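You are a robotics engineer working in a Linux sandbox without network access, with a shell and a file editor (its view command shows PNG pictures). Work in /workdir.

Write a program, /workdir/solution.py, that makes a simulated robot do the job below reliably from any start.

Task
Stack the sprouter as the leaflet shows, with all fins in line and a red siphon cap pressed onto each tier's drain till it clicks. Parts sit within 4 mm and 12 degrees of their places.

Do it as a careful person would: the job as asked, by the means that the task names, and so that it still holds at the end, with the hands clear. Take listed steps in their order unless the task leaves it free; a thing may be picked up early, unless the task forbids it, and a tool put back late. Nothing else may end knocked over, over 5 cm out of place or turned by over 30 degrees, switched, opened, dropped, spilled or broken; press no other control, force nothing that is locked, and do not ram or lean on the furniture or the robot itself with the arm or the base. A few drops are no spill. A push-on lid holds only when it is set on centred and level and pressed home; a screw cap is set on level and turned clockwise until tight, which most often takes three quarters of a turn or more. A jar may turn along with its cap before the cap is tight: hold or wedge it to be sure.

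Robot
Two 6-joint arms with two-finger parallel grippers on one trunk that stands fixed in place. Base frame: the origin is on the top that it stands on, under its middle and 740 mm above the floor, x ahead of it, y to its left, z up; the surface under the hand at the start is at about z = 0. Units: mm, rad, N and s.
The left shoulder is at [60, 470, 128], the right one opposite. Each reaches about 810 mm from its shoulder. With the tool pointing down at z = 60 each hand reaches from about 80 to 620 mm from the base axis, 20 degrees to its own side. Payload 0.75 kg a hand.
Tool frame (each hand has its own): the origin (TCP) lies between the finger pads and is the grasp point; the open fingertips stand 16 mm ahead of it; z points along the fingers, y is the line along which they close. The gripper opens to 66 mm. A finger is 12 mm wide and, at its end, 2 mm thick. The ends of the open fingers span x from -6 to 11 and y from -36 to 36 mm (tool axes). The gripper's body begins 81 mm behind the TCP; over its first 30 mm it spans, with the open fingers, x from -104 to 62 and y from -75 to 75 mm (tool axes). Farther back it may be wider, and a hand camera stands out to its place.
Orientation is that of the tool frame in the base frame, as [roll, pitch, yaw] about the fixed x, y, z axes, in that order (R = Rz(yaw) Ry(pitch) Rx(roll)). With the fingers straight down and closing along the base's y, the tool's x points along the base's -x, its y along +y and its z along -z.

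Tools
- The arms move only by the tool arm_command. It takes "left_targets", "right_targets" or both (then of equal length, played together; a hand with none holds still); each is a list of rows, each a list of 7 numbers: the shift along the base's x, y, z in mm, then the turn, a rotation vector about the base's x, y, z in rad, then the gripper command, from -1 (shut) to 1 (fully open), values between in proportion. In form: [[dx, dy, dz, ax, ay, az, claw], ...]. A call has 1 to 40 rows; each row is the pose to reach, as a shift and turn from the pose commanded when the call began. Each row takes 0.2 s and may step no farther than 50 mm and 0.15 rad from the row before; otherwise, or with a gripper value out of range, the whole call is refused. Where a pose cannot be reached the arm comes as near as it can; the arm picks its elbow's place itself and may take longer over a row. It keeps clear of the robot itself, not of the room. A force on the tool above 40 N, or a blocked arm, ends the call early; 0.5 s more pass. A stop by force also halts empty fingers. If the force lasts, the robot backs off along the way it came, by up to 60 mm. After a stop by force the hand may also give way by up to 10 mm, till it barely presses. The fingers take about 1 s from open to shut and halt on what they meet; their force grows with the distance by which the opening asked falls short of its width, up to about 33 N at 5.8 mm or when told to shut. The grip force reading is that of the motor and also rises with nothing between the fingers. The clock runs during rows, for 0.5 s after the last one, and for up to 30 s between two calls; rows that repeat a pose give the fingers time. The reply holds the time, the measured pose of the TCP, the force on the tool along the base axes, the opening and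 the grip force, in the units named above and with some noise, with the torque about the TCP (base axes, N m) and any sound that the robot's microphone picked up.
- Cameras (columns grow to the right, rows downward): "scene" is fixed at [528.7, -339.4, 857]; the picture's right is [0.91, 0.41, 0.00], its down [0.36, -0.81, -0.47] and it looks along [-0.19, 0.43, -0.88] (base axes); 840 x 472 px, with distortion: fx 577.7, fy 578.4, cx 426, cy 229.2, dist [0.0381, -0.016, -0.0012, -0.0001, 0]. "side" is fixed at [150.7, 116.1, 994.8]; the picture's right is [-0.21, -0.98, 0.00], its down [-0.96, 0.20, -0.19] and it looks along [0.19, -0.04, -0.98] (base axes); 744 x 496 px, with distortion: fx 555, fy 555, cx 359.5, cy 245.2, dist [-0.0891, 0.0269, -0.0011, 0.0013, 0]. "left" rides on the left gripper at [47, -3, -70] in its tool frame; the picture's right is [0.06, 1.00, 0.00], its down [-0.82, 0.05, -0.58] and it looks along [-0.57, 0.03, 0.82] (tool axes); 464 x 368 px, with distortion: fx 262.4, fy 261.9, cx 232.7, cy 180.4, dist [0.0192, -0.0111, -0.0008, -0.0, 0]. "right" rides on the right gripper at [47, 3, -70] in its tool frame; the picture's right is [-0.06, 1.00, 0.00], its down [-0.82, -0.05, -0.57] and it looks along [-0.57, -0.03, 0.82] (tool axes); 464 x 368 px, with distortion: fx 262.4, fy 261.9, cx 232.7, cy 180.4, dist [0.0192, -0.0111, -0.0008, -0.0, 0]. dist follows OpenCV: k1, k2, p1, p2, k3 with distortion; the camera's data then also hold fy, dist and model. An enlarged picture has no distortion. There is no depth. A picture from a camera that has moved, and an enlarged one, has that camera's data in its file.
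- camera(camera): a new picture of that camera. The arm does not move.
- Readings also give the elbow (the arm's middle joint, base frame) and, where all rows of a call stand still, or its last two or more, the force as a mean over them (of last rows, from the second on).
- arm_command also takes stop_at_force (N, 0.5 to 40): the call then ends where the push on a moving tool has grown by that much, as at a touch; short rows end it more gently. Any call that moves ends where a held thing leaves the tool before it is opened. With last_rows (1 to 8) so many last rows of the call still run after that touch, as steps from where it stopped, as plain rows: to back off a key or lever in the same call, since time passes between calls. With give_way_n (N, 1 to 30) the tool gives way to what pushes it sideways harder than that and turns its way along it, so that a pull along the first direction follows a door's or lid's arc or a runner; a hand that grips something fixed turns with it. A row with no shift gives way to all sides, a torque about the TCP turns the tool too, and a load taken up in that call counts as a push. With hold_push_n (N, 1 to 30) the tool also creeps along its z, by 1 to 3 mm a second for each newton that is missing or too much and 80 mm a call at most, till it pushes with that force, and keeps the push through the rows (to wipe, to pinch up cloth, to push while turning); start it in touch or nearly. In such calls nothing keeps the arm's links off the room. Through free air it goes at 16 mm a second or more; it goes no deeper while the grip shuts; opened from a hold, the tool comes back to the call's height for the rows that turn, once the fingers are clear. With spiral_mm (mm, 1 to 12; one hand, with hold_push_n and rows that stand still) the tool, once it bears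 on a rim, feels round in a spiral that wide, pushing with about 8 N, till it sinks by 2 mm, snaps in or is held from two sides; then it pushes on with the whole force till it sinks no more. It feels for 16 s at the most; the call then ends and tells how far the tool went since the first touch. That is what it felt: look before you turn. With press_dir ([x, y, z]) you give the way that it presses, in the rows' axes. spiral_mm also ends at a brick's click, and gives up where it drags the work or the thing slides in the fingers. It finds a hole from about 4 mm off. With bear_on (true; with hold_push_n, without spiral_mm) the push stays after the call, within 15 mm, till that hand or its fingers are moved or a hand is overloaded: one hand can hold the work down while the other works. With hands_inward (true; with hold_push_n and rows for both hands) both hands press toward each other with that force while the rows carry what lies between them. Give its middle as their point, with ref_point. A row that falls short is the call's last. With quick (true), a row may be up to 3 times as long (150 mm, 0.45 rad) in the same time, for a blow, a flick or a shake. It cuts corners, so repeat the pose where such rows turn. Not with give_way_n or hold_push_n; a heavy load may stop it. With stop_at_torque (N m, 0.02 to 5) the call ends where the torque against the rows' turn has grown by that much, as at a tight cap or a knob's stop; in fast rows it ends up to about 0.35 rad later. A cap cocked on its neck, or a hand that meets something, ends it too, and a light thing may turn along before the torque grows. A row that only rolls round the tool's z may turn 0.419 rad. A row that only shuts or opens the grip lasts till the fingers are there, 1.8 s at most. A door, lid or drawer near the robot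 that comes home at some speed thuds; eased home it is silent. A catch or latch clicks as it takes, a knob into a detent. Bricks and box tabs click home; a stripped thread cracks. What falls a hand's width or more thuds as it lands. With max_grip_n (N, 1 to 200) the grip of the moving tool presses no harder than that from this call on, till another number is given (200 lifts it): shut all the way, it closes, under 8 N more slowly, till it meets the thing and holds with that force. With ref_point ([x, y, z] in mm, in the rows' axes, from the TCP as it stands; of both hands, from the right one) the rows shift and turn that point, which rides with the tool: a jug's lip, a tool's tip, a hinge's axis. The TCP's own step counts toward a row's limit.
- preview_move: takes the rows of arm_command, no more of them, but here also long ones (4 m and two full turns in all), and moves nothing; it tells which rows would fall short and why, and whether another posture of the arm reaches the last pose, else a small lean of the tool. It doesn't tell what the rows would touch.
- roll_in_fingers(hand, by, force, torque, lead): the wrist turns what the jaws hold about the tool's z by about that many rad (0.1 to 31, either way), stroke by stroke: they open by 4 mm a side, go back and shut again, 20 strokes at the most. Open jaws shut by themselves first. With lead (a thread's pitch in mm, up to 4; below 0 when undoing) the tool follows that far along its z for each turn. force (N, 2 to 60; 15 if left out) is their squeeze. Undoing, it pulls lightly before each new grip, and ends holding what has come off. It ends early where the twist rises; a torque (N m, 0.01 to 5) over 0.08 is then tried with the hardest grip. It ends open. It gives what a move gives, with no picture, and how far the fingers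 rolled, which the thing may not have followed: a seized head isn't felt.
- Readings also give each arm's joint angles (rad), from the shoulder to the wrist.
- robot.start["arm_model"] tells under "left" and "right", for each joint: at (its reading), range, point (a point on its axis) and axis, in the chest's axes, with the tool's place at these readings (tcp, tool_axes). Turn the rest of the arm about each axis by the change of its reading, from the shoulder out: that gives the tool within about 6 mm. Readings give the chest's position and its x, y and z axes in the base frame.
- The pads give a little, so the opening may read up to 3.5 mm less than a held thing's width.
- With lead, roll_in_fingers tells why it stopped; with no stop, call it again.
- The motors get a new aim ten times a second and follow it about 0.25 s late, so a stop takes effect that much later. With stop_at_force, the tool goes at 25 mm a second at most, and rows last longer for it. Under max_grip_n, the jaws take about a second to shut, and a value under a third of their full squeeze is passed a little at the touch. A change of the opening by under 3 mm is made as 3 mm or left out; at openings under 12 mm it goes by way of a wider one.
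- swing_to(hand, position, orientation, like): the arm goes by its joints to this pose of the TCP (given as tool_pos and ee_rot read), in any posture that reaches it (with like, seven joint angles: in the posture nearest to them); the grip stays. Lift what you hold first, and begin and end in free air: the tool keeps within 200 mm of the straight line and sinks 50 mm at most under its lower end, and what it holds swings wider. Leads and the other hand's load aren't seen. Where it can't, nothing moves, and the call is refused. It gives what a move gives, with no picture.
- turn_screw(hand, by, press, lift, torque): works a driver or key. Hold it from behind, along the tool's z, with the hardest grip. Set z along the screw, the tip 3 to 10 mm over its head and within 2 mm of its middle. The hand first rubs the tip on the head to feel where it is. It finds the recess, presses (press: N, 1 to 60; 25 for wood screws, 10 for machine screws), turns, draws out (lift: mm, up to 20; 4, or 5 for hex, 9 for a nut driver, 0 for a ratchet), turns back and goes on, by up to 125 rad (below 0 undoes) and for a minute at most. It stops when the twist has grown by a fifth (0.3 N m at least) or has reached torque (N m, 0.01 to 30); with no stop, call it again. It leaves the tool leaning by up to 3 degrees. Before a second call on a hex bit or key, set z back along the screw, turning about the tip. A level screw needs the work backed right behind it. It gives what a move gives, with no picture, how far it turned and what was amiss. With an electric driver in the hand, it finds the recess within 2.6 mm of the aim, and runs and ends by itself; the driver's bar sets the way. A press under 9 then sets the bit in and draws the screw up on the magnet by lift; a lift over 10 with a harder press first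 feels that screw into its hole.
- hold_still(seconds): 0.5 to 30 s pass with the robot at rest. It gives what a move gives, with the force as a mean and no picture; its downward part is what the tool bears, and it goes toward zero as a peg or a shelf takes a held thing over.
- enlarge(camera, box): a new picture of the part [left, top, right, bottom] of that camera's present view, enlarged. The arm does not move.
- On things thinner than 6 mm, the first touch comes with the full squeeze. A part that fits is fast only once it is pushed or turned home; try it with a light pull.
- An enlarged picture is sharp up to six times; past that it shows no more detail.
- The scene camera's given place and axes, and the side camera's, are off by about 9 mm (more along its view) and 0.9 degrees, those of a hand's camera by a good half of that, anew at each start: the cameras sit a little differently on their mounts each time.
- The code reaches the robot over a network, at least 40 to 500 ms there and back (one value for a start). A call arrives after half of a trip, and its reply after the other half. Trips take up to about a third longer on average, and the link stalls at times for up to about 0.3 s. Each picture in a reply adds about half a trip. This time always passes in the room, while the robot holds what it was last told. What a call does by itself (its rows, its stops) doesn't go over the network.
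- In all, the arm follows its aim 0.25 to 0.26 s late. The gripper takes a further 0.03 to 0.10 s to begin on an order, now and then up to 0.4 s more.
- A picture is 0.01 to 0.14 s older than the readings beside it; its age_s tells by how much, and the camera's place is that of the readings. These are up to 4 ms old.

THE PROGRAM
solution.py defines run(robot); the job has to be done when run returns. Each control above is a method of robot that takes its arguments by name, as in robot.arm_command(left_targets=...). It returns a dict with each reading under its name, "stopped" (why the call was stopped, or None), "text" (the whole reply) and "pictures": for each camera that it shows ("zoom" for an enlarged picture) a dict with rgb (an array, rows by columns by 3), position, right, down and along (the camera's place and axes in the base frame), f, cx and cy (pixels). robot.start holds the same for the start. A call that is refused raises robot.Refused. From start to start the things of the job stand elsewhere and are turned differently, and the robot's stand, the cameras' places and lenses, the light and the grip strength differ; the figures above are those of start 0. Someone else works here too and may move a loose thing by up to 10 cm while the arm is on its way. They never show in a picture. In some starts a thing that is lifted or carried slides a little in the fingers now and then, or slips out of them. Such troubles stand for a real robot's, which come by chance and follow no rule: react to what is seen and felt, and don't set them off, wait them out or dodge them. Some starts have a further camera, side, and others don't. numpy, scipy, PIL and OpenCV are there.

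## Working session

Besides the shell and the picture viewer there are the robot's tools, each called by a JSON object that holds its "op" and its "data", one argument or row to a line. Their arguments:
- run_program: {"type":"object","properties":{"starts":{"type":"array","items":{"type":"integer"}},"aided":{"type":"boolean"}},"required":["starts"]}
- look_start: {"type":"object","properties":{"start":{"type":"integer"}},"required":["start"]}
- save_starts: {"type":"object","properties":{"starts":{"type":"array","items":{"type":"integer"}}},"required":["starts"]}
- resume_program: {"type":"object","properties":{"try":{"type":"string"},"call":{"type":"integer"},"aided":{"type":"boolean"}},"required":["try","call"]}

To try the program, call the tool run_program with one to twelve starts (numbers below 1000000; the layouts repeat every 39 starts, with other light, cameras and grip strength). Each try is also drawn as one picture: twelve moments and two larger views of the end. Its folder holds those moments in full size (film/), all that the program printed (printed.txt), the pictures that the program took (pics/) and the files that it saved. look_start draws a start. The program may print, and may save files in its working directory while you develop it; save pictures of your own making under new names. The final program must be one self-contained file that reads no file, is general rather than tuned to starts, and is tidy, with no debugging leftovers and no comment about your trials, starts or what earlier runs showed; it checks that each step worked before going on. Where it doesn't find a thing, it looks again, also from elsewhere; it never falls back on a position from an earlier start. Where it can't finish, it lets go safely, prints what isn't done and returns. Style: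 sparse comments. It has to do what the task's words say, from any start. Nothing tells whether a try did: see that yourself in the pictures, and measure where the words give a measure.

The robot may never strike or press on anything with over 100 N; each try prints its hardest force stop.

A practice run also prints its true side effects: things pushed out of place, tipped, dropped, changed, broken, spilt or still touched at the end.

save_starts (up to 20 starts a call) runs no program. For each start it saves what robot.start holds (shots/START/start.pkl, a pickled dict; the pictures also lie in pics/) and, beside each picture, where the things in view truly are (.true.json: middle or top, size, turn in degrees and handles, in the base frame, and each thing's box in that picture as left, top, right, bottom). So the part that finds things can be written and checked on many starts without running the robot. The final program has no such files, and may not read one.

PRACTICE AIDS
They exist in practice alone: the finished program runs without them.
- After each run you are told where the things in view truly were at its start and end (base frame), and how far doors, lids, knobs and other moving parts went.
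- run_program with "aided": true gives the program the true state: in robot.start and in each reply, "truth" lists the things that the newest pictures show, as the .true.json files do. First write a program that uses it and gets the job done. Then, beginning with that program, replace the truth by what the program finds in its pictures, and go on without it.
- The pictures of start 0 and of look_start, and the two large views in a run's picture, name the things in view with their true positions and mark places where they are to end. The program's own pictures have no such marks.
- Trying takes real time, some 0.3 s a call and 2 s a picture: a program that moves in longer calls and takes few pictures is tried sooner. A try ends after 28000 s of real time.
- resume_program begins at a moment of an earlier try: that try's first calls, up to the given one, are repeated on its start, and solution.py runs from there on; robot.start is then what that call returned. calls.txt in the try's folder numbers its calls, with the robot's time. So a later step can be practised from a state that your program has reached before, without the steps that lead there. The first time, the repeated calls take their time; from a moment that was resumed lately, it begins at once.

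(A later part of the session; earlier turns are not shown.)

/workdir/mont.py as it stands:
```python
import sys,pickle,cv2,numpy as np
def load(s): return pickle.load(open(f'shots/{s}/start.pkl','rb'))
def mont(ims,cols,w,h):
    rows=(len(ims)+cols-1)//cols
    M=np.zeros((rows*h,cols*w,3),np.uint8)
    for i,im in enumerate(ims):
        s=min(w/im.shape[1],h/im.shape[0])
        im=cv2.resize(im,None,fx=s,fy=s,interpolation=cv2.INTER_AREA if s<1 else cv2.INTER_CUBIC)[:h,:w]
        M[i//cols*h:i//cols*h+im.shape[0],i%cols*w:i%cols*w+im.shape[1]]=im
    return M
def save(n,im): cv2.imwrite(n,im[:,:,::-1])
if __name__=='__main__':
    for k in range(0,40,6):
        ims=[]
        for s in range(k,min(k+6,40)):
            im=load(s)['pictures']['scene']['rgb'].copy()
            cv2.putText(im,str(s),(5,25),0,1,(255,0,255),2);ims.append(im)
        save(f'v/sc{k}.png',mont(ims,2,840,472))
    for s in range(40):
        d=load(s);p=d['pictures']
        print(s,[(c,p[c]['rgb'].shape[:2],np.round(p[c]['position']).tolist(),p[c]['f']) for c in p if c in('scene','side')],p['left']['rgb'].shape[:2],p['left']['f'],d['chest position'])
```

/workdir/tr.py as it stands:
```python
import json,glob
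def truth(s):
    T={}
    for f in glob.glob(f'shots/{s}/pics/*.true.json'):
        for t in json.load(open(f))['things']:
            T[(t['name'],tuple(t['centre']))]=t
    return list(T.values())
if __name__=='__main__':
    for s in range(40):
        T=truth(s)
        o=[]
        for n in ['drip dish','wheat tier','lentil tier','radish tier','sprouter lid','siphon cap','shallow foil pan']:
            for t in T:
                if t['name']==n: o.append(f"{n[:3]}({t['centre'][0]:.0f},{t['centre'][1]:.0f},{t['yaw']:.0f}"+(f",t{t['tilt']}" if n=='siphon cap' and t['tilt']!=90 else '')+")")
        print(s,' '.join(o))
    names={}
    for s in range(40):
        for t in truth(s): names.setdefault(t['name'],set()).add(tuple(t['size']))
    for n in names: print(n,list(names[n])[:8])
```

```bash
cd /workdir && cat src/p2_arm.py src/p3_calib.py
```

```text
# ---------------------------------------------------------------- keeping clear

# Spheres (x, y, z, radius) round the gripper's rail, cameras and motor.
GRIPPER_BODY = np.array([(0, y, -98, 27) for y in (-52, -26, 0, 26, 52)]
                        + [(50, 0, -74, 16), (40, 0, -98, 18), (-45, 0, -108, 22), (0, 0, -135, 42), (0, 0, -185, 42)]
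                        + [(x, y, z, 16) for x, z in ((-80, -101), (-92, -118)) for y in (-13, 13)], float)


@functools.lru_cache(maxsize=None)
def gripper_spheres(gap):
    rows = []
    for side, back in itertools.product((-1, 1), (0, 4, 8, 12, 17, 22, 28, 35, 43, 52, 62, 74)):
        a, b, c, d = finger_section(side, gap, back)
        for t in np.linspace(0, 1, 4 + back // 8):
            rows += [(*(a + t * (c - a)), 0), (*(b + t * (d - b)), 0)]
    return np.r_[rows, GRIPPER_BODY]


def drain_of(name):
    return DRAIN_OFFSET * ray(DRAIN_ANGLE[name])


def thing_distance(name, points):
    """Rough distance to a thing from points given in its frame."""
    x, y, z = points.T
    r = np.hypot(x, y)
    if name not in PARTS:
        return np.maximum(r - CAP_RADIUS, np.abs(z) - CAP_HALF)
    if name == "lid":
        return np.minimum(np.maximum(r - RADIUS, z - HEIGHT[name]), np.maximum(r - KNOB_RADIUS, z - KNOB_TOP))
    pieces = [np.maximum(np.abs(r - WALL_RADIUS) - 1.5, z - HEIGHT[name]), np.maximum(r - RADIUS, z - TIER_FLOOR),
              np.maximum(np.maximum(np.abs(x - 75) - 11, np.abs(y) - FIN_HALF), z - FIN_HIGH)]
    if name in TIERS:
        pieces.append(np.maximum(norm(points[:, :2] - drain_of(name)[:2]) - 5, z - DRAIN_TOP))
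    return np.min(pieces, 0)


def load_spheres(name):
    if name not in PARTS:
        return np.array([[0, 0, z, 11.0] for z in (-4, 4)])
    centres = np.r_[circle(56, 8, 24), circle(28, 8, 8), [[0, 0, 8]]]
    if name != "lid":
        centres = np.r_[centres, circle(56, 30, 24), [[78, 0, 22], [78, 0, 33]]]
    return np.c_[centres, np.full(len(centres), 8.0)]


class Room:
    """Where the parts, caps and leaflet are, and the patch of table that they show to be free."""

    def __init__(self):
        self.things, self.leaflet = {}, None
        self.fence_in()

    def changed(self, name, pose=None):
        """A copy with one thing put elsewhere or taken away."""
        room = copy.copy(self)
        room.things = {key: p for key, p in {**self.things, name: pose}.items() if p is not None}
        return room

    def fence_in(self):
        middles = [WORK_MIDDLE] + [self.things[name].pos for name in PARTS if name in self.things]
        rims = np.vstack([middle + circle(RADIUS + 12, 0, 16) for middle in middles])
        self.fence = ConvexHull(rims[:, :2]).equations
        self.back = self.leaflet.pos[0] + 50 if self.leaflet else rims[:, 0].max() - 12

    def outside(self, points):
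        """How far points lie beyond the parts' patch of table."""
        return (points[..., :2] @ self.fence[:, :2].T + self.fence[:, 2]).max(-1)

    def distance(self, points, names=None):
        nearest = norm(points[:, :2]) - 45
        for base in SHOULDER.values():
            nearest = np.minimum(nearest, np.maximum(norm(points[:, :2] - base[:2]) - 105, points[:, 2] - 170))
        if self.leaflet:
            x, y, z = self.leaflet.local(points).T
            face = z * math.sin(LEAFLET_LEAN) - x * math.cos(LEAFLET_LEAN)
            nearest = np.minimum(nearest, np.max([face, np.abs(y) - LEAFLET_HALF, z - LEAFLET_TOP], 0) - 7)
        for name, pose in self.things.items():
            if names is None or name in names:
                nearest = np.minimum(nearest, thing_distance(name, pose.local(points)))
        return nearest

    def floor_under(self, point):
        return max((pose.pos[2] + (HEIGHT[name] if name == "lid" else TIER_FLOOR) for name, pose in self.things.items()
                    if name in PARTS and norm((pose.pos - point)[:2]) < RADIUS), default=0.0)

    def in_sight(self, point, eye):
        return self.distance(np.linspace(point, eye, 120), PARTS).min() > -9

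    def free_spots(self, radius, pitch):
        """Places on the table with this much room round them."""
        spots = grid(np.arange(100, 640, pitch), np.arange(-300, 560, pitch), [0])
        spots = spots[self.outside(spots) < -0.6 * radius]
        return spots[np.minimum(self.distance(spots + 3 * UP), self.distance(spots + 25 * UP)) > radius]


# ---------------------------------------------------------------- one arm

JOINT_LOW = np.array([-1.9, -1.7, 0.6, -2.9, 0.35, -2.95])
JOINT_HIGH = np.array([1.9, 1.13, 2.95, 2.9, 2.12, 2.95])
FRICTION = np.array([0.22, 0.42, 0.3, 0.08, 0.08, 0.15]) * DEG
STIFFNESS = np.array([60, 300, 270, 15, 45, 10]) * 1e3  # N mm / rad


def between(a, b, share):
    return Pose(a.pos + share * (b.pos - a.pos), turn(share * turn_vector(b.rot @ a.rot.T)) @ a.rot)


def steps_for(a, b, length, angle):
    return max(1, math.ceil(max(norm(b.pos - a.pos) / length, norm(turn_vector(b.rot @ a.rot.T)) / angle)))


class Arm:
    """Poses and joints here are true ones: the motors' readings plus calibrated offsets."""

    def __init__(self, robot, hand, room):
        self.robot, self.hand, self.room = robot, hand, room
        self.offsets, self.stick = np.zeros(6), np.zeros(6)
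        self.claw, self.load, self.heard, self.reluctance, self.parked = 1.0, None, "", 0.0, False
        self.take(robot.start)
        self.aim = self.read
        self.mount = self.given_mount = self.read.inverse() @ given_pose(robot.start["pictures"][hand])

    def take(self, reply):
        self.reply, self.gap = reply, reply[self.hand + "_finger_gap"]
        self.heard += str(reply.get("heard", ""))
        self.read = Pose(reply[self.hand + "_tool_pos"],
                         Rotation.from_euler("xyz", reply[self.hand + "_ee_rot"]).as_matrix())

    @property
    def joints(self):
        return inverse(self.hand, self.read) + self.offsets

    @property
    def pose(self):
        return forward(self.hand, self.joints)

    def reach(self, pose, slack=0.0):
        """Joints for a pose, or None if it is near a limit or a singular posture."""
        q = inverse(self.hand, pose)
        return q if np.all((q > JOINT_LOW - slack) & (q < JOINT_HIGH + slack)) else None

    def hold(self, name, held):
        spheres = load_spheres(name)
        self.load = np.c_[held.apply(spheres[:, :3]), spheres[:, 3]]

    def body(self, q, gap):
        """Centres and radii of spheres round the gripper, its load and the forearm."""
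        tool, elbow, wrist = links(self.hand, q)
        spheres = gripper_spheres(round(gap))
        if self.load is not None:
            spheres = np.r_[spheres, self.load]
        forearm = np.linspace(wrist, 0.6 * elbow + 0.4 * wrist, 4)
        return np.r_[tool.apply(spheres[:, :3]), forearm], np.r_[spheres[:, 3], [42] * 4]

    def clearance(self, q, gap, room=None):
        """Least distance to things, and least height over the table."""
        centres, radii = self.body(q, gap)
        return ((room or self.room).distance(centres) - radii).min(), (centres[:, 2] - radii).min()

    def overhang(self, q, gap):
        """How far the hand stands out toward whatever may lie or rise beyond the parts."""
        centres, radii = self.body(q, gap)
        low = centres[:, 2] - radii
        behind = centres[:, 0] + radii - self.room.back - 0.25 * centres[:, 2]
        beside = np.minimum(self.room.outside(centres) + 0.5 * radii, 62 - low)
        return max(np.max(behind[(low > 30) & (low < 290)], initial=0.0), np.max(2 * beside[radii > 12], initial=0.0))

    def stance(self, pose, gap, room):
        """How awkward it is to open the fingers at a pose and rise from it; None if it can't be done."""
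        q = self.reach(pose)
        if q is None or self.reach(pose.shifted(45 * UP)) is None:
            return None
        things, table = self.clearance(q, gap, room)
        if things < 2.5 or table < 1.4:
            return None
        cramped = np.maximum(0.25 - np.minimum(q - JOINT_LOW, JOINT_HIGH - q), 0).sum()
        return 0.3 * max(6 - things, 0) + 3 * cramped + 0.2 * self.overhang(q, gap)

    def send(self, aims):
        """Plays poses of the motors' own frame; returns why the call ended early, if it did."""
        rows = [[float(v) for v in (*(a.pos - self.aim.pos), *turn_vector(a.rot @ self.aim.rot.T), self.claw)]
                for a in aims]
        try:
            self.take(self.robot.arm_command(**{self.hand + "_targets": rows}))
        except self.robot.Refused as refusal:
            raise Trouble(f"a move was refused: {refusal}") from refusal
        cut = self.reply["stopped"] or next((key for key in self.reply if "out of reach" in key), None)
        self.aim = self.read if cut else aims[-1]
        if cut:
            self.stick = np.zeros(6)
        return cut

    def follow(self, path, stride=35.0, free=True):
        """Runs through joint waypoints, leading each joint by its friction."""
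        q, stick, aims = self.joints, self.stick, []
        for goal in path:
            stick = np.where(np.abs(goal - q) > 0.06 * DEG, np.sign(goal - q) * FRICTION, stick)
            count = math.ceil(max(np.abs(goal - q) @ [600, 600, 450, 200, 200, 0] / 3 / stride, 1))
            while True:
                poses = [forward(self.hand, p - self.offsets + stick) for p in np.linspace(q, goal, count + 1)]
                if all(steps_for(a, b, stride, stride / 320) == 1 for a, b in zip(poses, poses[1:])):
                    break
                count += 1 + count // 8
            aims += poses[1:]
            q = goal
        aims.append(aims[-1])
        for first in range(0, len(aims), 18):
            cut = self.send(aims[first:first + 18])
            if cut:
                raise Trouble(f"the {self.hand} arm stopped: {cut}")
        self.stick = stick
        if free:
            self.rebase()

    def rebase(self):
        """Takes the present command for the one that holds the arm where it is."""
        self.aim = forward(self.hand, self.joints - self.offsets + self.stick)

    def straight(self, start, *goals):
        """Joint waypoints along straight lines through poses, or None."""
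        path = [self.reach(start, 0.07)]
        for a, b in zip((start, *goals), goals):
            count = steps_for(a, b, 25, 0.1)
            path += [self.reach(between(a, b, k / count), 0.07) for k in range(1, count + 1)]
        if any(q is None for q in path) or np.abs(np.diff(path, axis=0)).max() > 0.6:
            return None
        return path[1:]

    def slide(self, *goals, stride=25.0, free=True):
        path = self.straight(self.pose, *goals)
        if path is None:
            raise Trouble(f"the {self.hand} arm cannot go straight there")
        self.follow(path, stride, free)

    def settle(self, goal, within=0.7):
        """Goes straight to a pose and works off what friction and weight leave."""
        for attempt in range(7):
            self.slide(goal)
            if steps_for(self.pose, goal, within, 0.5 * DEG) == 1:
                return
            if norm(self.pose.pos - goal.pos) > (6 if attempt else 15):
                raise Trouble(f"something is in the way of the {self.hand} hand")

    def lower(self, goal):
        """Feels its way down to a pose; returns how far above it the tool came to rest."""
        height = level = self.pose.pos[2] - goal.pos[2]
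        depth, resting = 0.0, self.aim
        while height > 0.3 and depth < min(3 + height, 9):
            depth += min(height + 1.5, 3.5)
            self.slide(goal.shifted((level - depth) * UP), free=False)
            height = self.pose.pos[2] - goal.pos[2]
            if level - height > 0.45 * depth:
                self.rebase()
                level, depth, resting = height, 0.0, self.aim
        if depth:
            self.send([resting] * 2)
        return height

    def press(self, point, limit):
        """Pushes a point of the tool straight down until something snaps, the hold slides or the limit is met."""
        q, base = self.joints, inverse(self.hand, self.aim)
        top = forward(self.hand, q).apply(point)[2]
        lever = np.array([top - forward(self.hand, q + 1e-4 * e).apply(point)[2] for e in np.eye(6)]) / 1e-4
        for force in np.arange(6, limit + 1, 4):
            if "snap" in self.heard or top - self.pose.apply(point)[2] > 6:
                break
            if self.send([forward(self.hand, base + force * lever / STIFFNESS)] * 3):
                return
            note("      press", force, top - self.pose.apply(point)[2], self.reply[self.hand + "_force"], self.heard)  #D
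        self.send([forward(self.hand, base)] * 2)

    def is_clear(self, path, margin, room=None):
        for a, b in zip(path, path[1:]):
            for q in np.linspace(a, b, 2 + int(np.abs(b - a) @ [30, 30, 22, 10, 10, 7]))[1:]:
                things, table = self.clearance(q, self.gap, room)
                if things < margin or table < 30:
                    return False
        return True

    def travel(self, goal):
        """Goes to a joint posture, by way of a higher one if need be."""
        start, random = self.joints, np.random.default_rng(0)
        margin = min(12, *(self.clearance(q, self.gap)[0] - 2 for q in (start, goal)))
        limit = max(self.overhang(q, self.gap) for q in (start, goal)) + 3
        for attempt in range(200):
            via = (start + goal) / 2
            if attempt:
                via += random.normal(0, [0.2, 0.2, 0.2, 0.3, 0.3, 0.3]) - [0, min(0.03 * attempt, 0.5), 0, 0, 0, 0]
                via = np.clip(via, JOINT_LOW, JOINT_HIGH)
            way = np.r_[np.linspace(start, via, 9), np.linspace(via, goal, 9)]
            if all(self.overhang(q, self.gap) < limit + attempt / 10 for q in way):
                if self.is_clear([start, via, goal], margin):
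                    self.parked = False
                    return self.follow([via, goal])
        raise Trouble(f"the {self.hand} arm finds no clear way")

    def headroom(self, pose):
        """The pose raised as far as is useful and within reach."""
        raised = [pose.shifted(rise * UP) for rise in (85, 70, 55, 45, 30, 15, 5)]
        return next((p for p in raised if self.reach(p) is not None), raised[-1])

    def approach(self, pose, rise):
        self.travel(inverse(self.hand, self.headroom(pose)))
        self.settle(pose.shifted(rise * UP), 1.5)

    def withdraw(self):
        self.slide(self.headroom(self.pose))

    def park(self):
        if not self.parked:
            self.claw = 1.0
            self.travel(inverse(self.hand, Pose(SHOULDER[self.hand] + [190, 0, 130], tool_down(0))))
            self.parked = True

    def set_opening(self, gap):
        self.claw = 2 * gap / FULL_GAP - 1

    def grip(self, gap):
        self.set_opening(gap)
        self.send([self.aim] * 3)

    def view_of(self, picture):
        q = inverse(self.hand, given_pose(picture) @ self.given_mount.inverse())
        tool = forward(self.hand, q + self.offsets)
        view = View(picture, tool @ self.mount)
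        view.tool = tool
        for side in (-1, 1):
            for shape in (finger_shape(side, self.gap, 80),
                          grid((-20, 26), side * (self.gap / 2 + np.array([14, 60])), (-60, -43))):
                view.hide(tool.apply(shape), round(view.focal[0] / 130))
        return view

    def look(self):
        return self.view_of(self.robot.camera(camera=self.hand)["pictures"][self.hand])

    def zoom(self, view, point, half):
        """An enlarged view of what lies within half mm of a point in the present view."""
        size = np.array(view.open.shape[::-1])
        span = np.clip(half * view.scale(point) / size[1], 1 / 12, 0.5) * size
        middle = np.clip(view.project(point), span, size - span)
        box = [int(v) for v in np.r_[middle - span, middle + span]]
        return self.view_of(self.robot.enlarge(camera=self.hand, box=box)["pictures"]["zoom"])

    def vantage(self, point, yaw, lean, distance):
        """The tool pose from which the camera sees a point clear of the fingers."""
        rot = tool_down(yaw, lean)
        return Pose(point - rot @ (self.mount.pos + distance * np.array([-0.36, 0, 0.933])), rot)

    def view_from_above(self, point, distance, unlike=()):
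        """Takes the camera over a point, by preference from another side than the given postures."""
        options, now = [], self.joints
        for yaw, lean, nearer in itertools.product(range(0, 360, 20), (-12, 0, 12, 24, 36), (1, 0.85, 0.7)):
            q = self.reach(self.vantage(point, yaw * DEG, lean * DEG, distance * nearer))
            if q is not None:
                repeats = sum(max(1.5 - norm(q - other), 0) for other in unlike)
                options.append((0.3 * norm(q - now) + max(lean, 0) / 15 + 8 * (1 - nearer) + 3 * repeats, q))
        options = [(cost + 0.2 * self.overhang(q, FULL_GAP), q) for cost, q in sorted(options, key=lambda o: o[0])
                   if min(self.clearance(q, FULL_GAP)) > 30]
        if not options:
            raise Trouble(f"the {self.hand} arm cannot look there")
        self.claw = 1.0
        self.travel(min(options, key=lambda o: o[0])[1])
        return self.look()


# ---------------------------------------------------------------- calibration

def sightings(view):
    found = {name: find_body(view, name, WORK_MIDDLE, WORK_HALF) for name in PARTS}
    return {name: hit for name, hit in found.items() if hit[1] > 0.45}


def consensus(seen):
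    """For each part, the place on which most of its sightings agree."""
    places = {}
    for name in PARTS:
        hits = [found[name] for found in seen if name in found]
        votes = [[q ** 2 * (norm(other.pos - pose.pos) < 50) for other, q in hits] for pose, _ in hits]
        if hits:
            middle = np.average([pose.pos for pose, _ in hits], 0, max(votes, key=sum))
            places[name] = upright(middle * [1, 1, 0])
    return places


def varied_postures(arm, count, seed):
    """Postures that look at the parts and differ from each other as much as they can."""
    random, options = np.random.default_rng(seed + 1), []
    points = [WORK_MIDDLE] + [arm.room.things[name].pos for name in PARTS if name in arm.room.things]
    while len(options) < 150:
        a, b = random.integers(len(points), size=2)
        point = 0.7 * points[a] + 0.3 * points[b] + random.normal(0, 25, 3) * [1, 1, 0]
        q = arm.reach(arm.vantage(point, random.uniform(-math.pi, math.pi), random.uniform(-30, 25) * DEG,
                                  random.uniform(260, 340)))
        if q is not None and q[4] > 0.55 and abs(q[3]) < 1.4 and arm.overhang(q, FULL_GAP) == 0:
            things, table = arm.clearance(q, FULL_GAP)
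            if things > 60 and table > 120:
                options.append(q)
    chosen = [options[0]]
    while len(chosen) < count:
        chosen.append(max(options, key=lambda q: norm((q - np.array(chosen)) * [2, 2, 1.5, 1, 1.5, 0.5]).min()))
    return sorted(chosen, key=lambda q: q[5])


def adjust(arm, pictures, readings):
    """Fits joint offsets, the camera's mount and the parts' places to all pictures at once."""
    mounts = [read.inverse() @ given_pose(picture) for read, picture in zip(readings, pictures)]
    arm.given_mount = functools.reduce(lambda mean, k: between(mean, mounts[k], 1 / (k + 1)),
                                       range(len(mounts)), mounts[0])
    arm.offsets = np.zeros(6)
    fingers = fit_fingers(pictures, arm.given_mount)
    arm.mount = first_mount = fingers.view.pose
    views = [arm.view_of(picture) for picture in pictures]
    postures = [inverse(arm.hand, view.tool) for view in views]
    seen = [sightings(view) for view in views]
    places = consensus(seen)
    names = list(places)

    def state(x):
        return (x[:6], first_mount.nudged(x[6:12]),
                {name: places[name].shifted([*shift, 0]) for name, shift in zip(names, x[12:].reshape(-1, 2))})

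    def misfit(x):
        offsets, mount, parts = state(x)
        cameras = [forward(arm.hand, q + offsets) @ mount for q in postures]
        drift = np.mean([forward(arm.hand, q + offsets).pos - forward(arm.hand, q).pos for q in postures], 0)
        return np.concatenate([drift / 8, fingers.misfit(Pose(), mount)]
                              + [edges.misfit(parts[name], cameras[k]) for k, name, edges in matches])

    spread = [0.02] * 6 + [3] * 3 + [0.003] * 3 + [20] * 2 * len(names)
    matches = [(k, name, Edges(views[k], shapes_of(name, False), pose, 2)) for k, found in enumerate(seen)
               for name, (pose, _) in found.items() if norm(pose.pos - places[name].pos) < 50]
    x = None
    for softness in (10, 3, 1):
        x = solve(misfit, spread, softness, x)
    for reach in (4, 2, 2):
        arm.offsets, arm.mount, parts = state(x)
        views = [arm.view_of(picture) for picture in pictures]
        matches = [(k, name, Edges(view, shapes_of(name, False), parts[name], reach))
                   for k, view in enumerate(views) for name in names]
        matches = [(k, name, edges) for k, name, edges in matches if edges.agreement(parts[name], within=reach) > 0.5]
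        x = solve(misfit, spread, 0.2 * reach, x)
    arm.offsets, arm.mount, parts = state(x)
    good = [(k, name) for k, name, edges in matches
            if edges.agreement(parts[name], arm.view_of(pictures[k]).pose) > 0.45]
    return [pictures[k] for k in sorted({k for k, _ in good})], {name: parts[name] for _, name in good}


def calibrate(arm):
    """Calibrates an arm; returns the pictures that agree and the parts' places in them."""
    for seed in range(3):
        pictures, readings = [], []
        for q in varied_postures(arm, 9, seed):
            with contextlib.suppress(Trouble):
                arm.travel(q)
            pictures.append(arm.robot.camera(camera=arm.hand)["pictures"][arm.hand])
            readings.append(arm.read)
        pictures, parts = adjust(arm, pictures, readings)
        note("calibrated", arm.hand, len(pictures), arm.offsets / DEG, list(parts))  #D
        if len(pictures) >= 7 and len(parts) >= 3:
            return pictures, parts
        arm.offsets = np.zeros(6)
    raise Trouble(f"the {arm.hand} camera does not see enough of the parts")


def tie_together(arms, places):
    """Turns both arms' frames about their waists until they agree on the parts; the parts' places."""
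    def turned(k, angle):
        waist = Pose(SHOULDER[arms[k].hand])
        return {name: upright((waist @ upright([0, 0, 0], angle) @ waist.inverse()).apply(pose.pos))
                for name, pose in places[k].items()}

    def misfit(angles):
        first, second = turned(0, angles[0]), turned(1, angles[1])
        return np.ravel([first[name].pos - second[name].pos for name in first if name in second])

    angles = solve(misfit, [0.02] * 2, 1.5, solve(misfit, [0.02] * 2, 15))
    note("tied", angles / DEG, misfit(angles).reshape(-1, 3)[:, :2].ravel())  #D
    for arm, angle in zip(arms, angles):
        arm.offsets = arm.offsets + [angle, 0, 0, 0, 0, 0]
    return {**turned(0, angles[0]), **turned(1, angles[1])}


def aligned_camera(view, parts):
    """A fixed camera's pose, corrected on the parts that it shows."""
    matches = [(Edges(view, shapes_of(name, False), pose, 2), upright(parts[name].pos))
               for name, (pose, _) in sightings(view).items() if name in parts and norm(pose.pos - parts[name].pos) < 60]

    def misfit(x):
        return np.concatenate([np.zeros(0)] + [edges.misfit(pose, view.pose.nudged(x)) for edges, pose in matches])

    spread = [9] * 3 + [0.016] * 3
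    return view.pose.nudged(solve(misfit, spread, 1, solve(misfit, spread, 5)))
```

```bash
cd /workdir && cat src/p4_plan.py src/p5_scout.py
```

```text
# ---------------------------------------------------------------- choosing holds and ways

Grasp = collections.namedtuple("Grasp", "tool gap width cost")
Move = collections.namedtuple("Move", "cost arm start grasp goal")
YAWS = np.arange(0, 360, 15) * DEG


def pinch(point, rot, depth=0.0):
    """The tool pose that has a point between the fingers, this far behind their tips."""
    return Pose(point, rot) @ Pose([-TIP_MIDDLE, 0, depth - TIP])


def part_grasps(name):
    grasps = []
    for yaw, lean in itertools.product(YAWS, np.array([0, 15, -15, 28, -28, 40, -40]) * DEG):
        if name == "lid":
            grasps.append(Grasp(pinch(20 * UP, tool_down(yaw, lean), 4), 36, 20, 3 * lean ** 2))
        else:
            grasps += [Grasp(pinch(WALL_RADIUS * ray(yaw) + 26 * UP, tool_down(yaw + side, lean), 10), 20, 3,
                             5 * lean ** 2) for side in (-90 * DEG, 90 * DEG)]
    return grasps


def side_grasp(slant, flip, tip, cost=0.0, roll=0.0, gap=32):
    """A hold across a cap; slant is the tool's angle from the closed end toward the cap's top side."""
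    z, y = np.array([math.sin(slant), 0, -math.cos(slant)]), np.array([0.0, flip, 0.0])
    return Grasp(upright([0, 0, 0], roll) @ pinch(tip, np.c_[np.cross(y, z), y, z]), gap, 18, cost)


FLIPS = (1, -1)
FITTING_GRASPS = [side_grasp(a * DEG, flip, [0.1 * a, 0, -3], a / 10) for a in (0, 12, 24, 34) for flip in FLIPS]
PUSHING_GRASPS = [side_grasp(a * DEG, flip, [0, 0, CAP_HALF + 0.08 * a], a / 10, gap=0)
                  for a in (0, 12, 24, 34) for flip in FLIPS]
RAISING_GRASPS = [side_grasp(45 * DEG, flip, [3, 0, -3]) for flip in FLIPS]
TOPPLING_GRASPS = [side_grasp(135 * DEG, flip, [3, 0, 3]) for flip in FLIPS]
FETCHING_GRASPS = (
    [side_grasp((90 + a) * DEG, flip, [3.5 if a or roll else 5, 0, 0], abs(a) / 20 + abs(roll) / 10 + (32 - gap) / 5,
                roll * DEG, gap)
     for a in (0, 20, -20, 35, -35) for roll, gap in ((0, 32), (0, 25), (14, 25), (-14, 25)) for flip in FLIPS]
    + [Grasp(Pose(rot=rot_y(-math.pi / 2)) @ pinch(-3.5 * UP, tool_down(flip * math.pi / 2, a * DEG)), 33, 25,
             3 + abs(a) / 20) for a in (0, 20, -20, 35, -35) for flip in FLIPS])


def spun(pose, angles=YAWS):
    return [pose @ upright([0, 0, 0], angle) for angle in angles]


def carry_poses(start, goal):
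    """Poses of a part from over its place to over its goal, high only near the stack."""
    first, last = max(start.pos[2] + 25, 62), max(goal.pos[2] + 32, 62)
    length = norm((goal.pos - start.pos)[:2]) + 1e-6
    climb = [max(1 - 215 / length, 0), max(1 - 160 / length, 0)] if last > first else [min(160 / length, 1), 1]
    stops = [(0, first), (climb[0], first), (climb[1], last), (1, last)]
    poses = [between(start, goal, share) for share, _ in stops]
    return [pose.shifted((z - pose.pos[2]) * UP) for pose, (_, z) in zip(poses, stops)]


def picks(arms, starts, grasps, room):
    found = []
    for arm, start, grasp in itertools.product(arms, starts, grasps):
        cost = arm.stance(start @ grasp.tool, grasp.gap, room)
        if cost is not None:
            found.append(Move(cost + grasp.cost + arm.reluctance, arm, start, grasp, None))
    return sorted(found, key=lambda move: move.cost)


def moves(name, options, goals, room):
    """The picks that can be put down at one of the (pose, cost) goals, easiest first."""
    found = []
    for goal, extra in goals:
        after, costs = room.changed(name, goal), {}
        for move in options:
            key = (move.arm.hand, id(move.grasp))
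            if key not in costs:
                costs[key] = move.arm.stance(goal @ move.grasp.tool, move.grasp.gap, after)
            if costs[key] is not None:
                way = inverse(move.arm.hand, goal @ move.grasp.tool) - inverse(move.arm.hand, move.start @ move.grasp.tool)
                found.append(move._replace(cost=move.cost + costs[key] + extra + 0.2 * norm(way), goal=goal))
    return sorted(found, key=lambda move: move.cost)


def can_carry(name, move, room):
    arm, tool = move.arm, move.grasp.tool
    poses = [pose @ tool for pose in carry_poses(move.start, move.goal)]
    path = arm.straight(move.start @ tool, *poses, move.goal @ tool)
    if path is None:
        return False
    arm.hold(name, tool.inverse())
    clear = arm.is_clear([arm.reach(poses[0], 0.07)] + arm.straight(*poses), 8, room.changed(name))
    arm.load = None
    return clear


def table_moves(name, options, room, near):
    """Moves of a part to free places on the table, one for each place."""
    rest = room.changed(name)
    places = [(upright(spot, yaw), norm((spot - near)[:2]) / 100) for spot in rest.free_spots(RADIUS + 8, 30)
              for yaw in YAWS[::2] if rest.distance(upright(spot, yaw).apply([[FIN_END, 0, 25]]))[0] > 15]
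    served = set()
    for move in moves(name, options[:60:4], places, room):
        if move.goal not in served and can_carry(name, move, room):
            served.add(move.goal)
            yield move


def plan_part(arms, name, goals, room, detour=True):
    """A move of a part onto one of its goals or, failing that, to a better place on the table."""
    options = picks(arms, [room.things[name]], part_grasps(name), room)
    direct = moves(name, options, [(goal, 0) for goal in goals], room)
    best = next((move for move in direct[:60] if can_carry(name, move, room)), None)
    if detour and (best is None or best.cost > 7):
        for move in itertools.islice(table_moves(name, options, room, goals[0].pos), 12):
            then = plan_part(arms, name, goals, room.changed(name, move.goal), False)
            if then and (best is None or move.cost + then.cost < best.cost):
                return move
    return best


def plan_set_aside(arms, name, room):
    options = picks(arms, [room.things[name]], part_grasps(name), room)
    return next(table_moves(name, options, room, room.things[name].pos), None)


def plan_fitting(arms, name, seat, room):
    options = picks(arms, spun(room.things[name], YAWS[::2]), FITTING_GRASPS, room)
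    return next(iter(moves(name, options, [(goal, 0) for goal in spun(seat)], room)), None)


def plan_cap(arms, name, seat, room):
    """The next move of a cap: onto its seat if it stands, upright if it lies, else to where it can be raised."""
    pose = room.things[name]
    spots = room.changed(name).free_spots(26, 25)
    fitter = min(arms, key=lambda arm: norm(SHOULDER[arm.hand] - seat.pos))
    roomy = np.maximum(45 - room.changed(name).distance(spots + 9 * UP), 0) / 15
    far = np.maximum(norm((spots - SHOULDER[fitter.hand])[:, :2]) - 520, 0) / 30
    stands = [(upright(spot + CAP_HALF * UP, yaw), cost) for spot, cost in zip(spots, roomy + far) if cost < 3.5
              for yaw in YAWS[::2]]
    if pose.tilt < 0.4:
        fitting = plan_fitting(arms, name, seat, room)
        if fitting:
            return fitting
        options = picks(arms, spun(pose, YAWS[::2]), FITTING_GRASPS, room)
        return next(iter(moves(name, options[:3], stands, room)), None)
    if pose.tilt > math.pi - 0.4:
        options, raising = picks(arms, spun(pose), TOPPLING_GRASPS, room), None
    else:
        raising = next(iter(moves(name, picks(arms, [pose], RAISING_GRASPS, room), stands, room)), None)
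        if raising and raising.cost < 6:
            return raising
        options = picks(arms, [pose], FETCHING_GRASPS, room)
    beds = [(lying_cap(spot + CAP_RADIUS * UP, yaw), cost) for spot, cost in zip(spots, roomy) for yaw in YAWS[::2]]
    best, least = raising, raising.cost - 3 if raising else math.inf
    for move in moves(name, options[:5], beds, room):
        if move.cost + 0.5 > least:
            break
        for then in picks(arms, [move.goal], RAISING_GRASPS, room.changed(name, move.goal)):
            if move.cost + then.cost < least:
                best, least = move, move.cost + then.cost
    return best


# ---------------------------------------------------------------- finding and measuring

def level(pose, z):
    return upright([*pose.pos[:2], z], pose.yaw)


def nest_height(name):
    return sum(HEIGHT[below] - FOOT for below in PARTS[:PARTS.index(name)])


class Scout:
    """Keeps the room's model true to what the cameras show. One arm is out at a time."""

    def __init__(self, robot):
        self.robot, self.room = robot, Room()
        self.things = self.room.things
        self.arms = [Arm(robot, hand, self.room) for hand in SHOULDER]
        self.cameras = {name: given_pose(picture) for name, picture in robot.start["pictures"].items()
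                        if name in ("scene", "side")}
        self.stacked, self.caps, self.cap_numbers = ["dish"], [], itertools.count(1)

    def use(self, arm):
        for other in self.arms:
            other.reluctance = float(other is not arm)
            if other is not arm:
                other.park()
        return arm

    def nearest_arm(self, point):
        return min(self.arms, key=lambda arm: norm(SHOULDER[arm.hand] - point) + 90 * arm.reluctance)

    def fixed_views(self):
        self.use(None)
        return [View(self.robot.camera(camera=name)["pictures"][name], pose) for name, pose in self.cameras.items()]

    def survey(self, near):
        """Views of the whole table, the nearest first."""
        yield from self.fixed_views()
        for point in sorted(grid((180, 350, 520), (-170, -10, 150, 310, 470), [0]), key=lambda p: norm(p - near)):
            with contextlib.suppress(Trouble):
                yield self.use(self.nearest_arm(point)).view_from_above(point, 330)

    def prepare(self):
        views = self.fixed_views()
        self.things.update(consensus([sightings(view) for view in views]))
        self.room.fence_in()
        arms = self.arms[::-1]
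        pictures, places = zip(*(calibrate(self.use(arm)) for arm in arms))
        self.things.update(tie_together(arms, places))
        for name, view in zip(list(self.cameras), views):
            self.cameras[name] = view.pose = aligned_camera(view, self.things)
        views += [arm.view_of(picture) for arm, taken in zip(arms, pictures) for picture in taken]
        leaflet, fit = find_leaflet(views)
        note("leaflet", flat(leaflet), fit)  #D
        self.room.leaflet = leaflet if fit > 0.25 else None
        self.room.fence_in()
        for name in set(self.things) - {"lid"}:
            nearest = sorted(views, key=lambda view: norm(view.pose.pos - self.things[name].pos))[:6]
            self.things[name] = max((find_fin(view, name, self.things[name]) for view in nearest),
                                    key=lambda found: found[1])[0]
        self.list_caps(views, len(TIERS))

    def record(self, name, pose):
        """Notes a part's pose; the stack moves as one."""
        for part in self.stacked if name in self.stacked else [name]:
            self.things[part] = level(pose, nest_height(part)) if name in self.stacked else pose

    def sight(self, view, name, middle, half_size):
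        """A part's place in a view, on the table or, if it may be there, on the stack."""
        heights = {nest_height(name)} if name in self.stacked else {0.0}
        if PARTS.index(name) == len(self.stacked):
            heights.add(nest_height(name))
        found = [(*find_body(view, name, middle, half_size, z), z) for z in heights]
        pose, fit, z = max(found, key=lambda hit: hit[1] - (0.03 * abs(hit[0].pos[2] - hit[2]) if hit[0] else 0))
        return pose and level(pose, z), fit

    def follow_moves(self, view):
        """Notes parts that now stand elsewhere."""
        for name in set(PARTS) & set(self.things) - set(self.stacked[:-1]):
            old = self.things[name]
            if view.shows(view.project(old.pos[None]))[0]:
                pose, fit = find_body(view, name, old.pos, (130, 130), old.pos[2])
                if fit > 0.7 and norm((pose.pos - old.pos)[:2]) > 12:
                    self.record(name, level(pose if name == "lid" else find_fin(view, name, pose)[0], old.pos[2]))
                    note("moved", name, flat(self.things[name]))  #D

    def search(self, name):
        for view in self.survey(self.things[name].pos if name in self.things else WORK_MIDDLE):
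            pose, fit = self.sight(view, name, WORK_MIDDLE, WORK_HALF)
            if fit > 0.6:
                note("found", name, flat(pose), fit)  #D
                return self.record(name, pose)
        raise Trouble(f"the {name} part is not to be seen")

    def inspect_part(self, arm, name):
        """Measures a part from above; returns its pose as seen, tilted or not."""
        tried = []
        while len(tried) < 4:
            guess = self.things[name]
            view = self.use(arm).view_from_above(guess.pos + 25 * UP, 260, tried)
            tried.append(arm.joints)
            self.follow_moves(view)
            pose, fit = self.sight(view, name, guess.pos, (120, 120))
            if fit < 0.45:
                note("no sight", name, flat(pose), fit)  #D
                continue
            if norm((pose.pos - guess.pos)[:2]) > 35:
                self.record(name, pose)
                continue
            view, swing = arm.zoom(view, pose.pos + 25 * UP, 105), 0.05 * (name != "lid")
            pose, fin = (find_vents(view, pose), 1) if name == "lid" else find_fin(view, name, pose)
            seen, fit = fit_pose(view, shapes_of(name), pose, [3, 3, 4, 0.06, 0.06, swing], 4)
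            note("inspect", name, flat(seen), fit, fin)  #D
            if fit > 0.5 and fin > 0.35:
                resting = fit_pose(view, shapes_of(name), level(seen, pose.pos[2]), [2, 2, 0, 0, 0, swing], 2)[0]
                self.record(name, resting if seen.tilt < 1.8 * DEG and abs(seen.pos[2] - pose.pos[2]) < 3 else seen)
                return seen
        self.search(name)
        raise Trouble(f"the {name} part was not where it had been")

    def cap_spots(self, view):
        floors = {0.0} | {self.room.floor_under(self.things[name].pos) for name in PARTS if name in self.things}
        return [spot for floor in floors for spot in red_spots(view, floor + CAP_RADIUS)
                if np.all(np.abs(spot - WORK_MIDDLE)[:2] < np.add(WORK_HALF, 60))
                and self.room.floor_under(spot) == floor and self.room.in_sight(spot, view.pose.pos)]

    def list_caps(self, views, count):
        """Takes the red spots on which most views agree for caps, to be confirmed from close by."""
        spots = [spot for view in views for spot in self.cap_spots(view)]
        while spots and len(self.caps) < count:
            group = max(([s for s in spots if norm(s - spot) < 12] for spot in spots), key=len)
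            middle = np.median(group, 0)
            spots = [s for s in spots if norm(s - middle) >= 17]
            self.caps.append(f"cap {next(self.cap_numbers)}")
            self.things[self.caps[-1]] = upright(middle)
            note("cap spot", middle, len(group))  #D
        self.caps.sort(key=lambda name: -self.room.changed(name).distance(self.things[name].pos[None])[0])

    def inspect_cap(self, name):
        """Measures a cap from above, or strikes it off the list if it isn't there."""
        others, tried = [self.things[other].pos for other in self.caps if other != name], []
        while len(tried) < 4:
            near = self.things[name].pos
            arm = self.use(self.nearest_arm(near))
            view = arm.view_from_above(near, 210, tried)
            tried.append(arm.joints)
            self.follow_moves(view)
            spots = [s for s in self.cap_spots(view) if all(norm(s - other) > 14 for other in others)]
            spot = min(spots, key=lambda s: norm(s - near), default=None)
            if spot is None or norm(spot - near) > 200:
                note("no spot", name, spot)  #D
                continue
            if norm((spot - near)[:2]) > 35:
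                note("spot moved", name, spot)  #D
                self.things[name] = upright(spot)
                continue
            pose, fit = fit_cap(arm.zoom(view, spot, 28), spot)
            note("inspect", name, pose and pose.pos, pose and pose.axis, fit)  #D
            if fit > 0.55:
                self.things[name] = pose
                return
        self.caps.remove(name)
        del self.things[name]
        raise Trouble("a cap was not where it had been")

    def confirm(self, arm, name, pose):
        """A last look from just over a thing; its refined pose."""
        view = arm.look()
        if name in PARTS:
            seen, fit = fit_pose(view, shapes_of(name), pose, [2, 2, 0.3, 0, 0, 0], 4)
        else:
            seen, fit = fit_pose(arm.zoom(view, pose.pos, 28), cap_shapes(pose), pose, [2, 2, 0, 0, 0, 0.03], 4)
        note("confirm", name, seen.pos - pose.pos, fit)  #D
        if fit < 0.4 or norm(seen.pos - pose.pos) > 5:
            raise Trouble(f"the {name} has moved")
        return seen
```

```bash
cd /workdir && cat src/p6_job.py src/devwrap.py; cat rv.py lib.py
```

```text
# ---------------------------------------------------------------- the job

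Load = collections.namedtuple("Load", "name arm grasp home")


def on_table(pose):
    return pose.pos[2] < 20


class Job(Scout):
    def __init__(self, robot):
        super().__init__(robot)
        self.load, self.hard_presses = None, 0
        self.steps = [(step, name) for name in PARTS[1:] for step in (self.stack, self.cap)][:-1]

    def is_held(self, arm, grasp):
        return max(grasp.width - 4, 0.8) < arm.gap < grasp.width + 1.5

    def pick(self, name, move):
        arm, grasp = self.use(move.arm), move.grasp
        note("plan", name, arm.hand, move.cost, flat(move.start @ grasp.tool), flat(move.goal))  #D
        arm.set_opening(grasp.gap)
        arm.approach(move.start @ grasp.tool, 42)
        start = self.confirm(arm, name, move.start)
        hold = start @ grasp.tool
        arm.settle(hold.shifted(14 * UP), 1.5)
        arm.settle(hold, 0.9)
        arm.grip(0)
        note("gripped", name, arm.gap, err(arm, hold))  #D
        if not self.is_held(arm, grasp):
            arm.grip(grasp.gap)
            raise Trouble(f"the {name} is not in the fingers")
        centred = arm.pose @ Pose([0, arm.pose.local(hold.pos)[1], 0])
        grasp = grasp._replace(tool=start.inverse() @ centred)
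        self.load = Load(name, arm, grasp, start if on_table(start) else move.goal)
        arm.hold(name, grasp.tool.inverse())
        del self.things[name]

    def carry(self, goal):
        """Takes the load to a little above a pose."""
        name, arm, grasp, _ = self.load
        if name in PARTS:
            poses = [pose @ grasp.tool for pose in carry_poses(arm.pose @ grasp.tool.inverse(), goal)]
            arm.slide(poses[0], stride=15)
            spy(self, arm, name)  #D
            arm.slide(*poses[1:])
        else:
            arm.withdraw()
            spy(self, arm, name)  #D
            arm.approach(goal @ grasp.tool, 25 if on_table(goal) else 44)
        spy(self, arm, name)  #D
        if not self.is_held(arm, grasp):
            raise Trouble(f"the {name} has slipped")

    def lower(self, goal, start):
        """Lowers the load onto a pose; how far above it the load came to rest."""
        arm, tool = self.load.arm, goal @ self.load.grasp.tool
        arm.settle(tool.shifted(start * UP), 0.6)
        height = arm.lower(tool)
        note("lowered", self.load.name, height, err(arm, tool))  #D
        return height

    def release(self, pose):
        name, arm, grasp, _ = self.load
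        arm.grip(grasp.gap)
        arm.load, self.load, self.things[name] = None, None, pose
        arm.withdraw()

    def put_down(self, goal):
        self.carry(goal)
        if self.lower(goal, 12) > 4.5 and not on_table(goal):
            raise Trouble(f"the {self.load.name} does not go home")
        self.release(goal)

    def recover(self):
        """Puts down whatever is still held and gets the hands clear."""
        for _ in range(3):
            with contextlib.suppress(Trouble):
                for arm in self.arms:
                    if not arm.parked:
                        arm.send([arm.aim] * 2)
                if self.load:
                    name, arm, grasp, home = self.load
                    if self.is_held(arm, grasp):
                        return self.put_down(home)
                    spy(self, arm, name)  #D
                    self.release(level(arm.pose @ grasp.tool.inverse(), 0 if name in PARTS else CAP_RADIUS))
                for arm in self.arms:
                    if not arm.parked:
                        arm.withdraw()
                return

    def stack(self, name):
        """One try at setting a part on the stack; True once it is seen to sit there."""
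        below = self.stacked[-1]
        for missing in {name, below} - set(self.things):
            self.search(missing)

        def goals():
            goal = level(self.things[below], nest_height(name))
            return spun(goal, YAWS[::3]) if name == "lid" else [goal]

        self.inspect_part(self.nearest_arm(self.things[name].pos), name)
        if on_table(self.things[name]):
            move = plan_part(self.arms, name, goals(), self.room)
        else:
            move = plan_set_aside(self.arms, name, self.room)
        if move and not on_table(move.goal):
            self.inspect_part(move.arm, below)
            move = plan_part([move.arm], name, goals(), self.room)
        if move is None:
            raise Trouble(f"there is no way to carry the {name}")
        self.pick(name, move)
        self.put_down(move.goal)
        if on_table(move.goal):
            return False
        off = move.goal.inverse() @ self.inspect_part(move.arm, name)
        note("placed", name, flat(off))  #D
        spy(self, move.arm, name)  #D
        twist = wrap(off.yaw, math.pi / 4 if name == "lid" else 2 * math.pi)
        if norm(off.pos[:2]) > 3.5 or abs(off.pos[2]) > 3 or off.tilt > 1.8 * DEG or abs(twist) > 5 * DEG:
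            raise Trouble(f"the {name} does not sit right")
        self.stacked.append(name)
        return True

    def seat_of(self, tier):
        return self.things[tier] @ Pose(drain_of(tier) + (DRAIN_SEAT + CAP_HALF) * UP)

    def cap(self, tier):
        """One move of a cap toward a tier's drain; True once it has clicked home."""
        if not self.caps:
            for view in self.survey(self.things[tier].pos):
                self.list_caps([view], 1)
                if self.caps:
                    break
            else:
                raise Trouble("no cap is to be seen")
        name = self.caps[0]
        self.inspect_cap(name)
        pose = self.things[name]
        if pose.tilt < 0.4 and norm((pose.pos - self.seat_of(tier).pos)[:2]) < 4:
            return self.push_home(name, tier)
        move = plan_cap(self.arms, name, self.seat_of(tier), self.room)
        if move and not on_table(move.goal):
            self.inspect_part(move.arm, tier)
            move = plan_fitting([move.arm], name, self.seat_of(tier), self.room)
        if move is None:
            self.caps.append(self.caps.pop(0))
            raise Trouble("there is no way to take the cap")
        self.pick(name, move)
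        if on_table(move.goal):
            self.put_down(move.goal)
            return False
        return self.fit(move.goal)

    def fit(self, seat):
        name, arm, grasp, _ = self.load
        top = seat.pos + (DRAIN_TOP - DRAIN_SEAT - CAP_HALF) * UP
        self.carry(seat)
        bore = find_bore(arm.zoom(arm.look(), top + 10 * UP, 32), top)
        note("bore", None if bore is None else bore - top)  #D
        if bore is None:
            raise Trouble("the drain is not to be seen")
        seat, arm.heard = seat.shifted(bore - top), ""
        if self.lower(seat, 16) > 5.5 and "snap" not in arm.heard:
            raise Trouble("the cap missed the drain")
        arm.press(grasp.tool.inverse().pos, 34)
        self.release(seat)
        spy(self, arm, name)  #D
        return "snap" in arm.heard and self.use_up(name)

    def push_home(self, name, tier):
        """Presses with shut fingertips on a cap that sits on its drain but has not clicked."""
        seat = level(self.things[name], self.seat_of(tier).pos[2])
        move = next(iter(picks(self.arms, spun(seat), PUSHING_GRASPS, self.room.changed(name))), None)
        if move is None:
            raise Trouble("there is no way to press the cap")
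        arm = self.use(move.arm)
        arm.set_opening(32)
        arm.approach(move.start @ move.grasp.tool, 28)
        tool = self.confirm(arm, name, move.start) @ move.grasp.tool
        arm.grip(0)
        arm.heard = ""
        arm.settle(tool.shifted(8 * UP))
        height = arm.lower(tool)
        note("pushing", height, err(arm, tool))  #D
        if abs(height) < 4:
            arm.press([TIP_MIDDLE, 0, TIP], 46)
            self.hard_presses += 1
        arm.withdraw()
        spy(self, arm, name)  #D
        if "snap" not in arm.heard and self.hard_presses < 3:
            return False
        if "snap" not in arm.heard:
            print(f"The {tier} tier's cap is pressed as hard as it may be, but no click was heard.")
        return self.use_up(name)

    def use_up(self, cap):
        self.caps.remove(cap)
        del self.things[cap]
        self.hard_presses = 0
        return True

    def work(self):
        self.prepare()
        while self.steps:
            step, name = self.steps[0]
            for _ in range(16):
                try:
                    if step(name):
                        break
                except Trouble as trouble:
                    print(f"Trying again: {trouble}.")
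                    self.recover()
            else:
                raise Trouble("a step keeps failing")
            self.steps.pop(0)

    def retire(self):
        self.recover()
        for arm in self.arms:
            with contextlib.suppress(Trouble):
                arm.park()


def run(robot):
    job = Job(robot)
    try:
        job.work()
        print("The sprouter is stacked and all three caps are on.")
    except Trouble as trouble:
        print(f"Stopped, since {trouble}. Not done:", ", ".join(f"{step.__name__} {name}" for step, name in job.steps))
    finally:
        job.retire()


# ---- development only
import pickle, time, traceback
np.set_printoptions(precision=2, suppress=True, linewidth=170)
LOG = []
class Logged:
    def __init__(self, robot):
        self._r = robot; self.start = robot.start; self.Refused = robot.Refused; self.truth = robot.start.get('truth')
        LOG.append(('start', {}, robot.start)); self.n = 0
    def __getattr__(self, name):
        def call(**kw):
            r = getattr(self._r, name)(**kw); self.n += 1
            LOG.append((name, kw, r))
            if r.get('truth') is not None: self.truth = r['truth']
            return r
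        return call
def mark(tag, **kw): LOG.append(('mark', dict(kw, tag=tag), {}))
def flat(p): return None if p is None else np.r_[p.pos, p.yaw / DEG, p.tilt / DEG]
def show_truth(robot, *words):
    robot.camera(camera='scene')
    for t in robot.truth or []:
        if any(w in t['name'] for w in words): print('   T', t['name'], t['centre'], 'yaw', t.get('yaw'), 'tilt', t.get('tilt'), t.get('foot_top_z'))
def err(arm, goal): return np.r_[arm.pose.pos - goal.pos, turn_vector(arm.pose.rot @ goal.rot.T) / DEG]
NOTES = []; ROBOT = [None]
def note(*a):
    NOTES.append(f'[{ROBOT[0].n}] ' + ' '.join(str(np.round(x, 1) if isinstance(x, np.ndarray) else round(float(x), 2) if isinstance(x, (float, np.floating)) else x) for x in a))
def print(*a, _p=print, **k):
    NOTES.append(f'[{ROBOT[0].n}] ' + ' '.join(map(str, a))); _p(*a, **k)
def spy(job, arm, name):
    if job.robot.truth is None: return
    v = arm.look()
    if name not in PARTS and job.load: arm.zoom(v, arm.pose.apply([3, 0, 12]), 25)
    job.robot.camera(camera='scene')
    held = job.load and job.load.grasp.tool.inverse()
    mark('spy', name=name, tool=(arm.pose.pos, arm.pose.rot), held=held and (held.pos, held.rot), hand=arm.hand, gap=arm.gap, offsets=arm.offsets, mount=(arm.mount.pos, arm.mount.rot), given=(arm.given_mount.pos, arm.given_mount.rot))
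    word = {'green': 'wheat', 'yellow': 'lentil', 'teal': 'radish', 'lid': 'lid'}.get(name, 'cap'); where = (arm.pose @ held).pos if held else job.things[name].pos
    T = [t for t in job.robot.truth if word in t['name']]
    if T:
        t = min(T, key=lambda t: norm(np.array(t['centre']) - where)); note('   spy', name, where, 'true', t['centre'], t['yaw'], 'tilt', t['tilt'], t['foot_top_z'], 'gap', arm.gap)
_run = run
def run(robot):
    r = ROBOT[0] = Logged(robot)
    try: _run(r)
    except Exception: traceback.print_exc(file=__import__('sys').stdout)
    finally:
        print('calls', r.n); pickle.dump(LOG, open('log.pkl', 'wb')); open('notes.txt', 'w').write('\n'.join(NOTES) + '\n')
_view_of = Arm.view_of
def view_of(self, picture):
    v = _view_of(self, picture); picture['view'] = (v.pose.pos, v.pose.rot, self.gap, v.tool.pos, v.tool.rot); return v
Arm.view_of = view_of
# replay helpers: calibrated views from a run's log
from lib import *
class Rb: pass
def log(run): return [x for x in pickle.load(open(sorted(glob.glob(f'runs/{run}*'))[0]+'/log.pkl','rb'))]
class Run:
    def __init__(s,run):
        A=log(run);s.name=run;s.L=[x for x in A if x[0]!='mark'];rb=Rb();rb.start=s.L[0][2];s.arms={h:Arm(rb,h,Room()) for h in SHOULDER};s.cal=set()
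        for t,kw,r in A:
            if t=='mark' and kw['tag']=='spy':
                a=s.arms[kw['hand']];a.offsets=kw['offsets'];a.mount=Pose(*kw['mount']);a.given_mount=Pose(*kw['given']);s.cal.add(kw['hand'])
        s.notes=open(sorted(glob.glob(f'runs/{run}*'))[0]+'/notes.txt').read().split('\n')
    def view(s,n):
        while not s.L[n][2].get('pictures'):n-=1
        t,kw,r=s.L[n];a=s.arms[kw['camera']]
        k=n
        while kw['camera']+'_finger_gap' not in s.L[k][2]:k-=1
        a.take(s.L[k][2]);v=a.view_of(next(iter(r['pictures'].values())));v.hand=kw['camera'];return v
    def truth(s,n,word):
        for k in [*range(n,0,-1),*range(n,len(s.L))]:
            T=[t for t in s.L[k][2].get('truth') or [] if word in t['name']]
            if T:return T
    def find(s,word):
        import re
        for l in s.notes:
            if word in l: yield int(l[1:l.index(']')]),[float(x) for x in re.findall(r'-?\d+\.?\d*',l[l.index(word)+len(word):])]
import glob,pickle,time,json,sys
for _f in sorted(glob.glob('/workdir/src/p[0-9]*.py')): exec(compile(open(_f).read(),_f,'exec'))
def note(*a): pass
def flat(p): return None if p is None else np.r_[p.pos, p.yaw / DEG, p.tilt / DEG]
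from mont import load,mont,save
from tr import truth
np.set_printoptions(precision=2,suppress=True,linewidth=170)
NAME={'drip dish':('dish',(0,-11),-90),'wheat tier':('green',(0,-11),-90),'lentil tier':('yellow',(-6.5,0),150),'radish tier':('teal',(6.5,0),30),'sprouter lid':('lid',(0,0),0)}
def true_parts(T):
    o={}
    for t in T:
        if t['name'] in NAME:
            n,off,fin=NAME[t['name']];a=t['yaw']*DEG
            o[n]=upright(np.r_[t['centre'][:2],t['foot_top_z'][0]]-rot_z(a)@np.r_[off,0],a+fin*DEG)
    return o
def draw(view,things,scale=1):
    im=cv2.resize(np.clip(view.rgb*(.6+.4*view.open[...,None]),0,255).astype(np.uint8),None,fx=scale,fy=scale)
    for shapes,pose in things:
        for pts,pix,nr,c in outline(view,shapes,pose,90):
            for u,v in pix: cv2.circle(im,(int(round((u+.5)*scale-.5)),int(round((v+.5)*scale-.5))),1,(255,0,255) if c!='red' else (0,255,255),-1)
    return im
```

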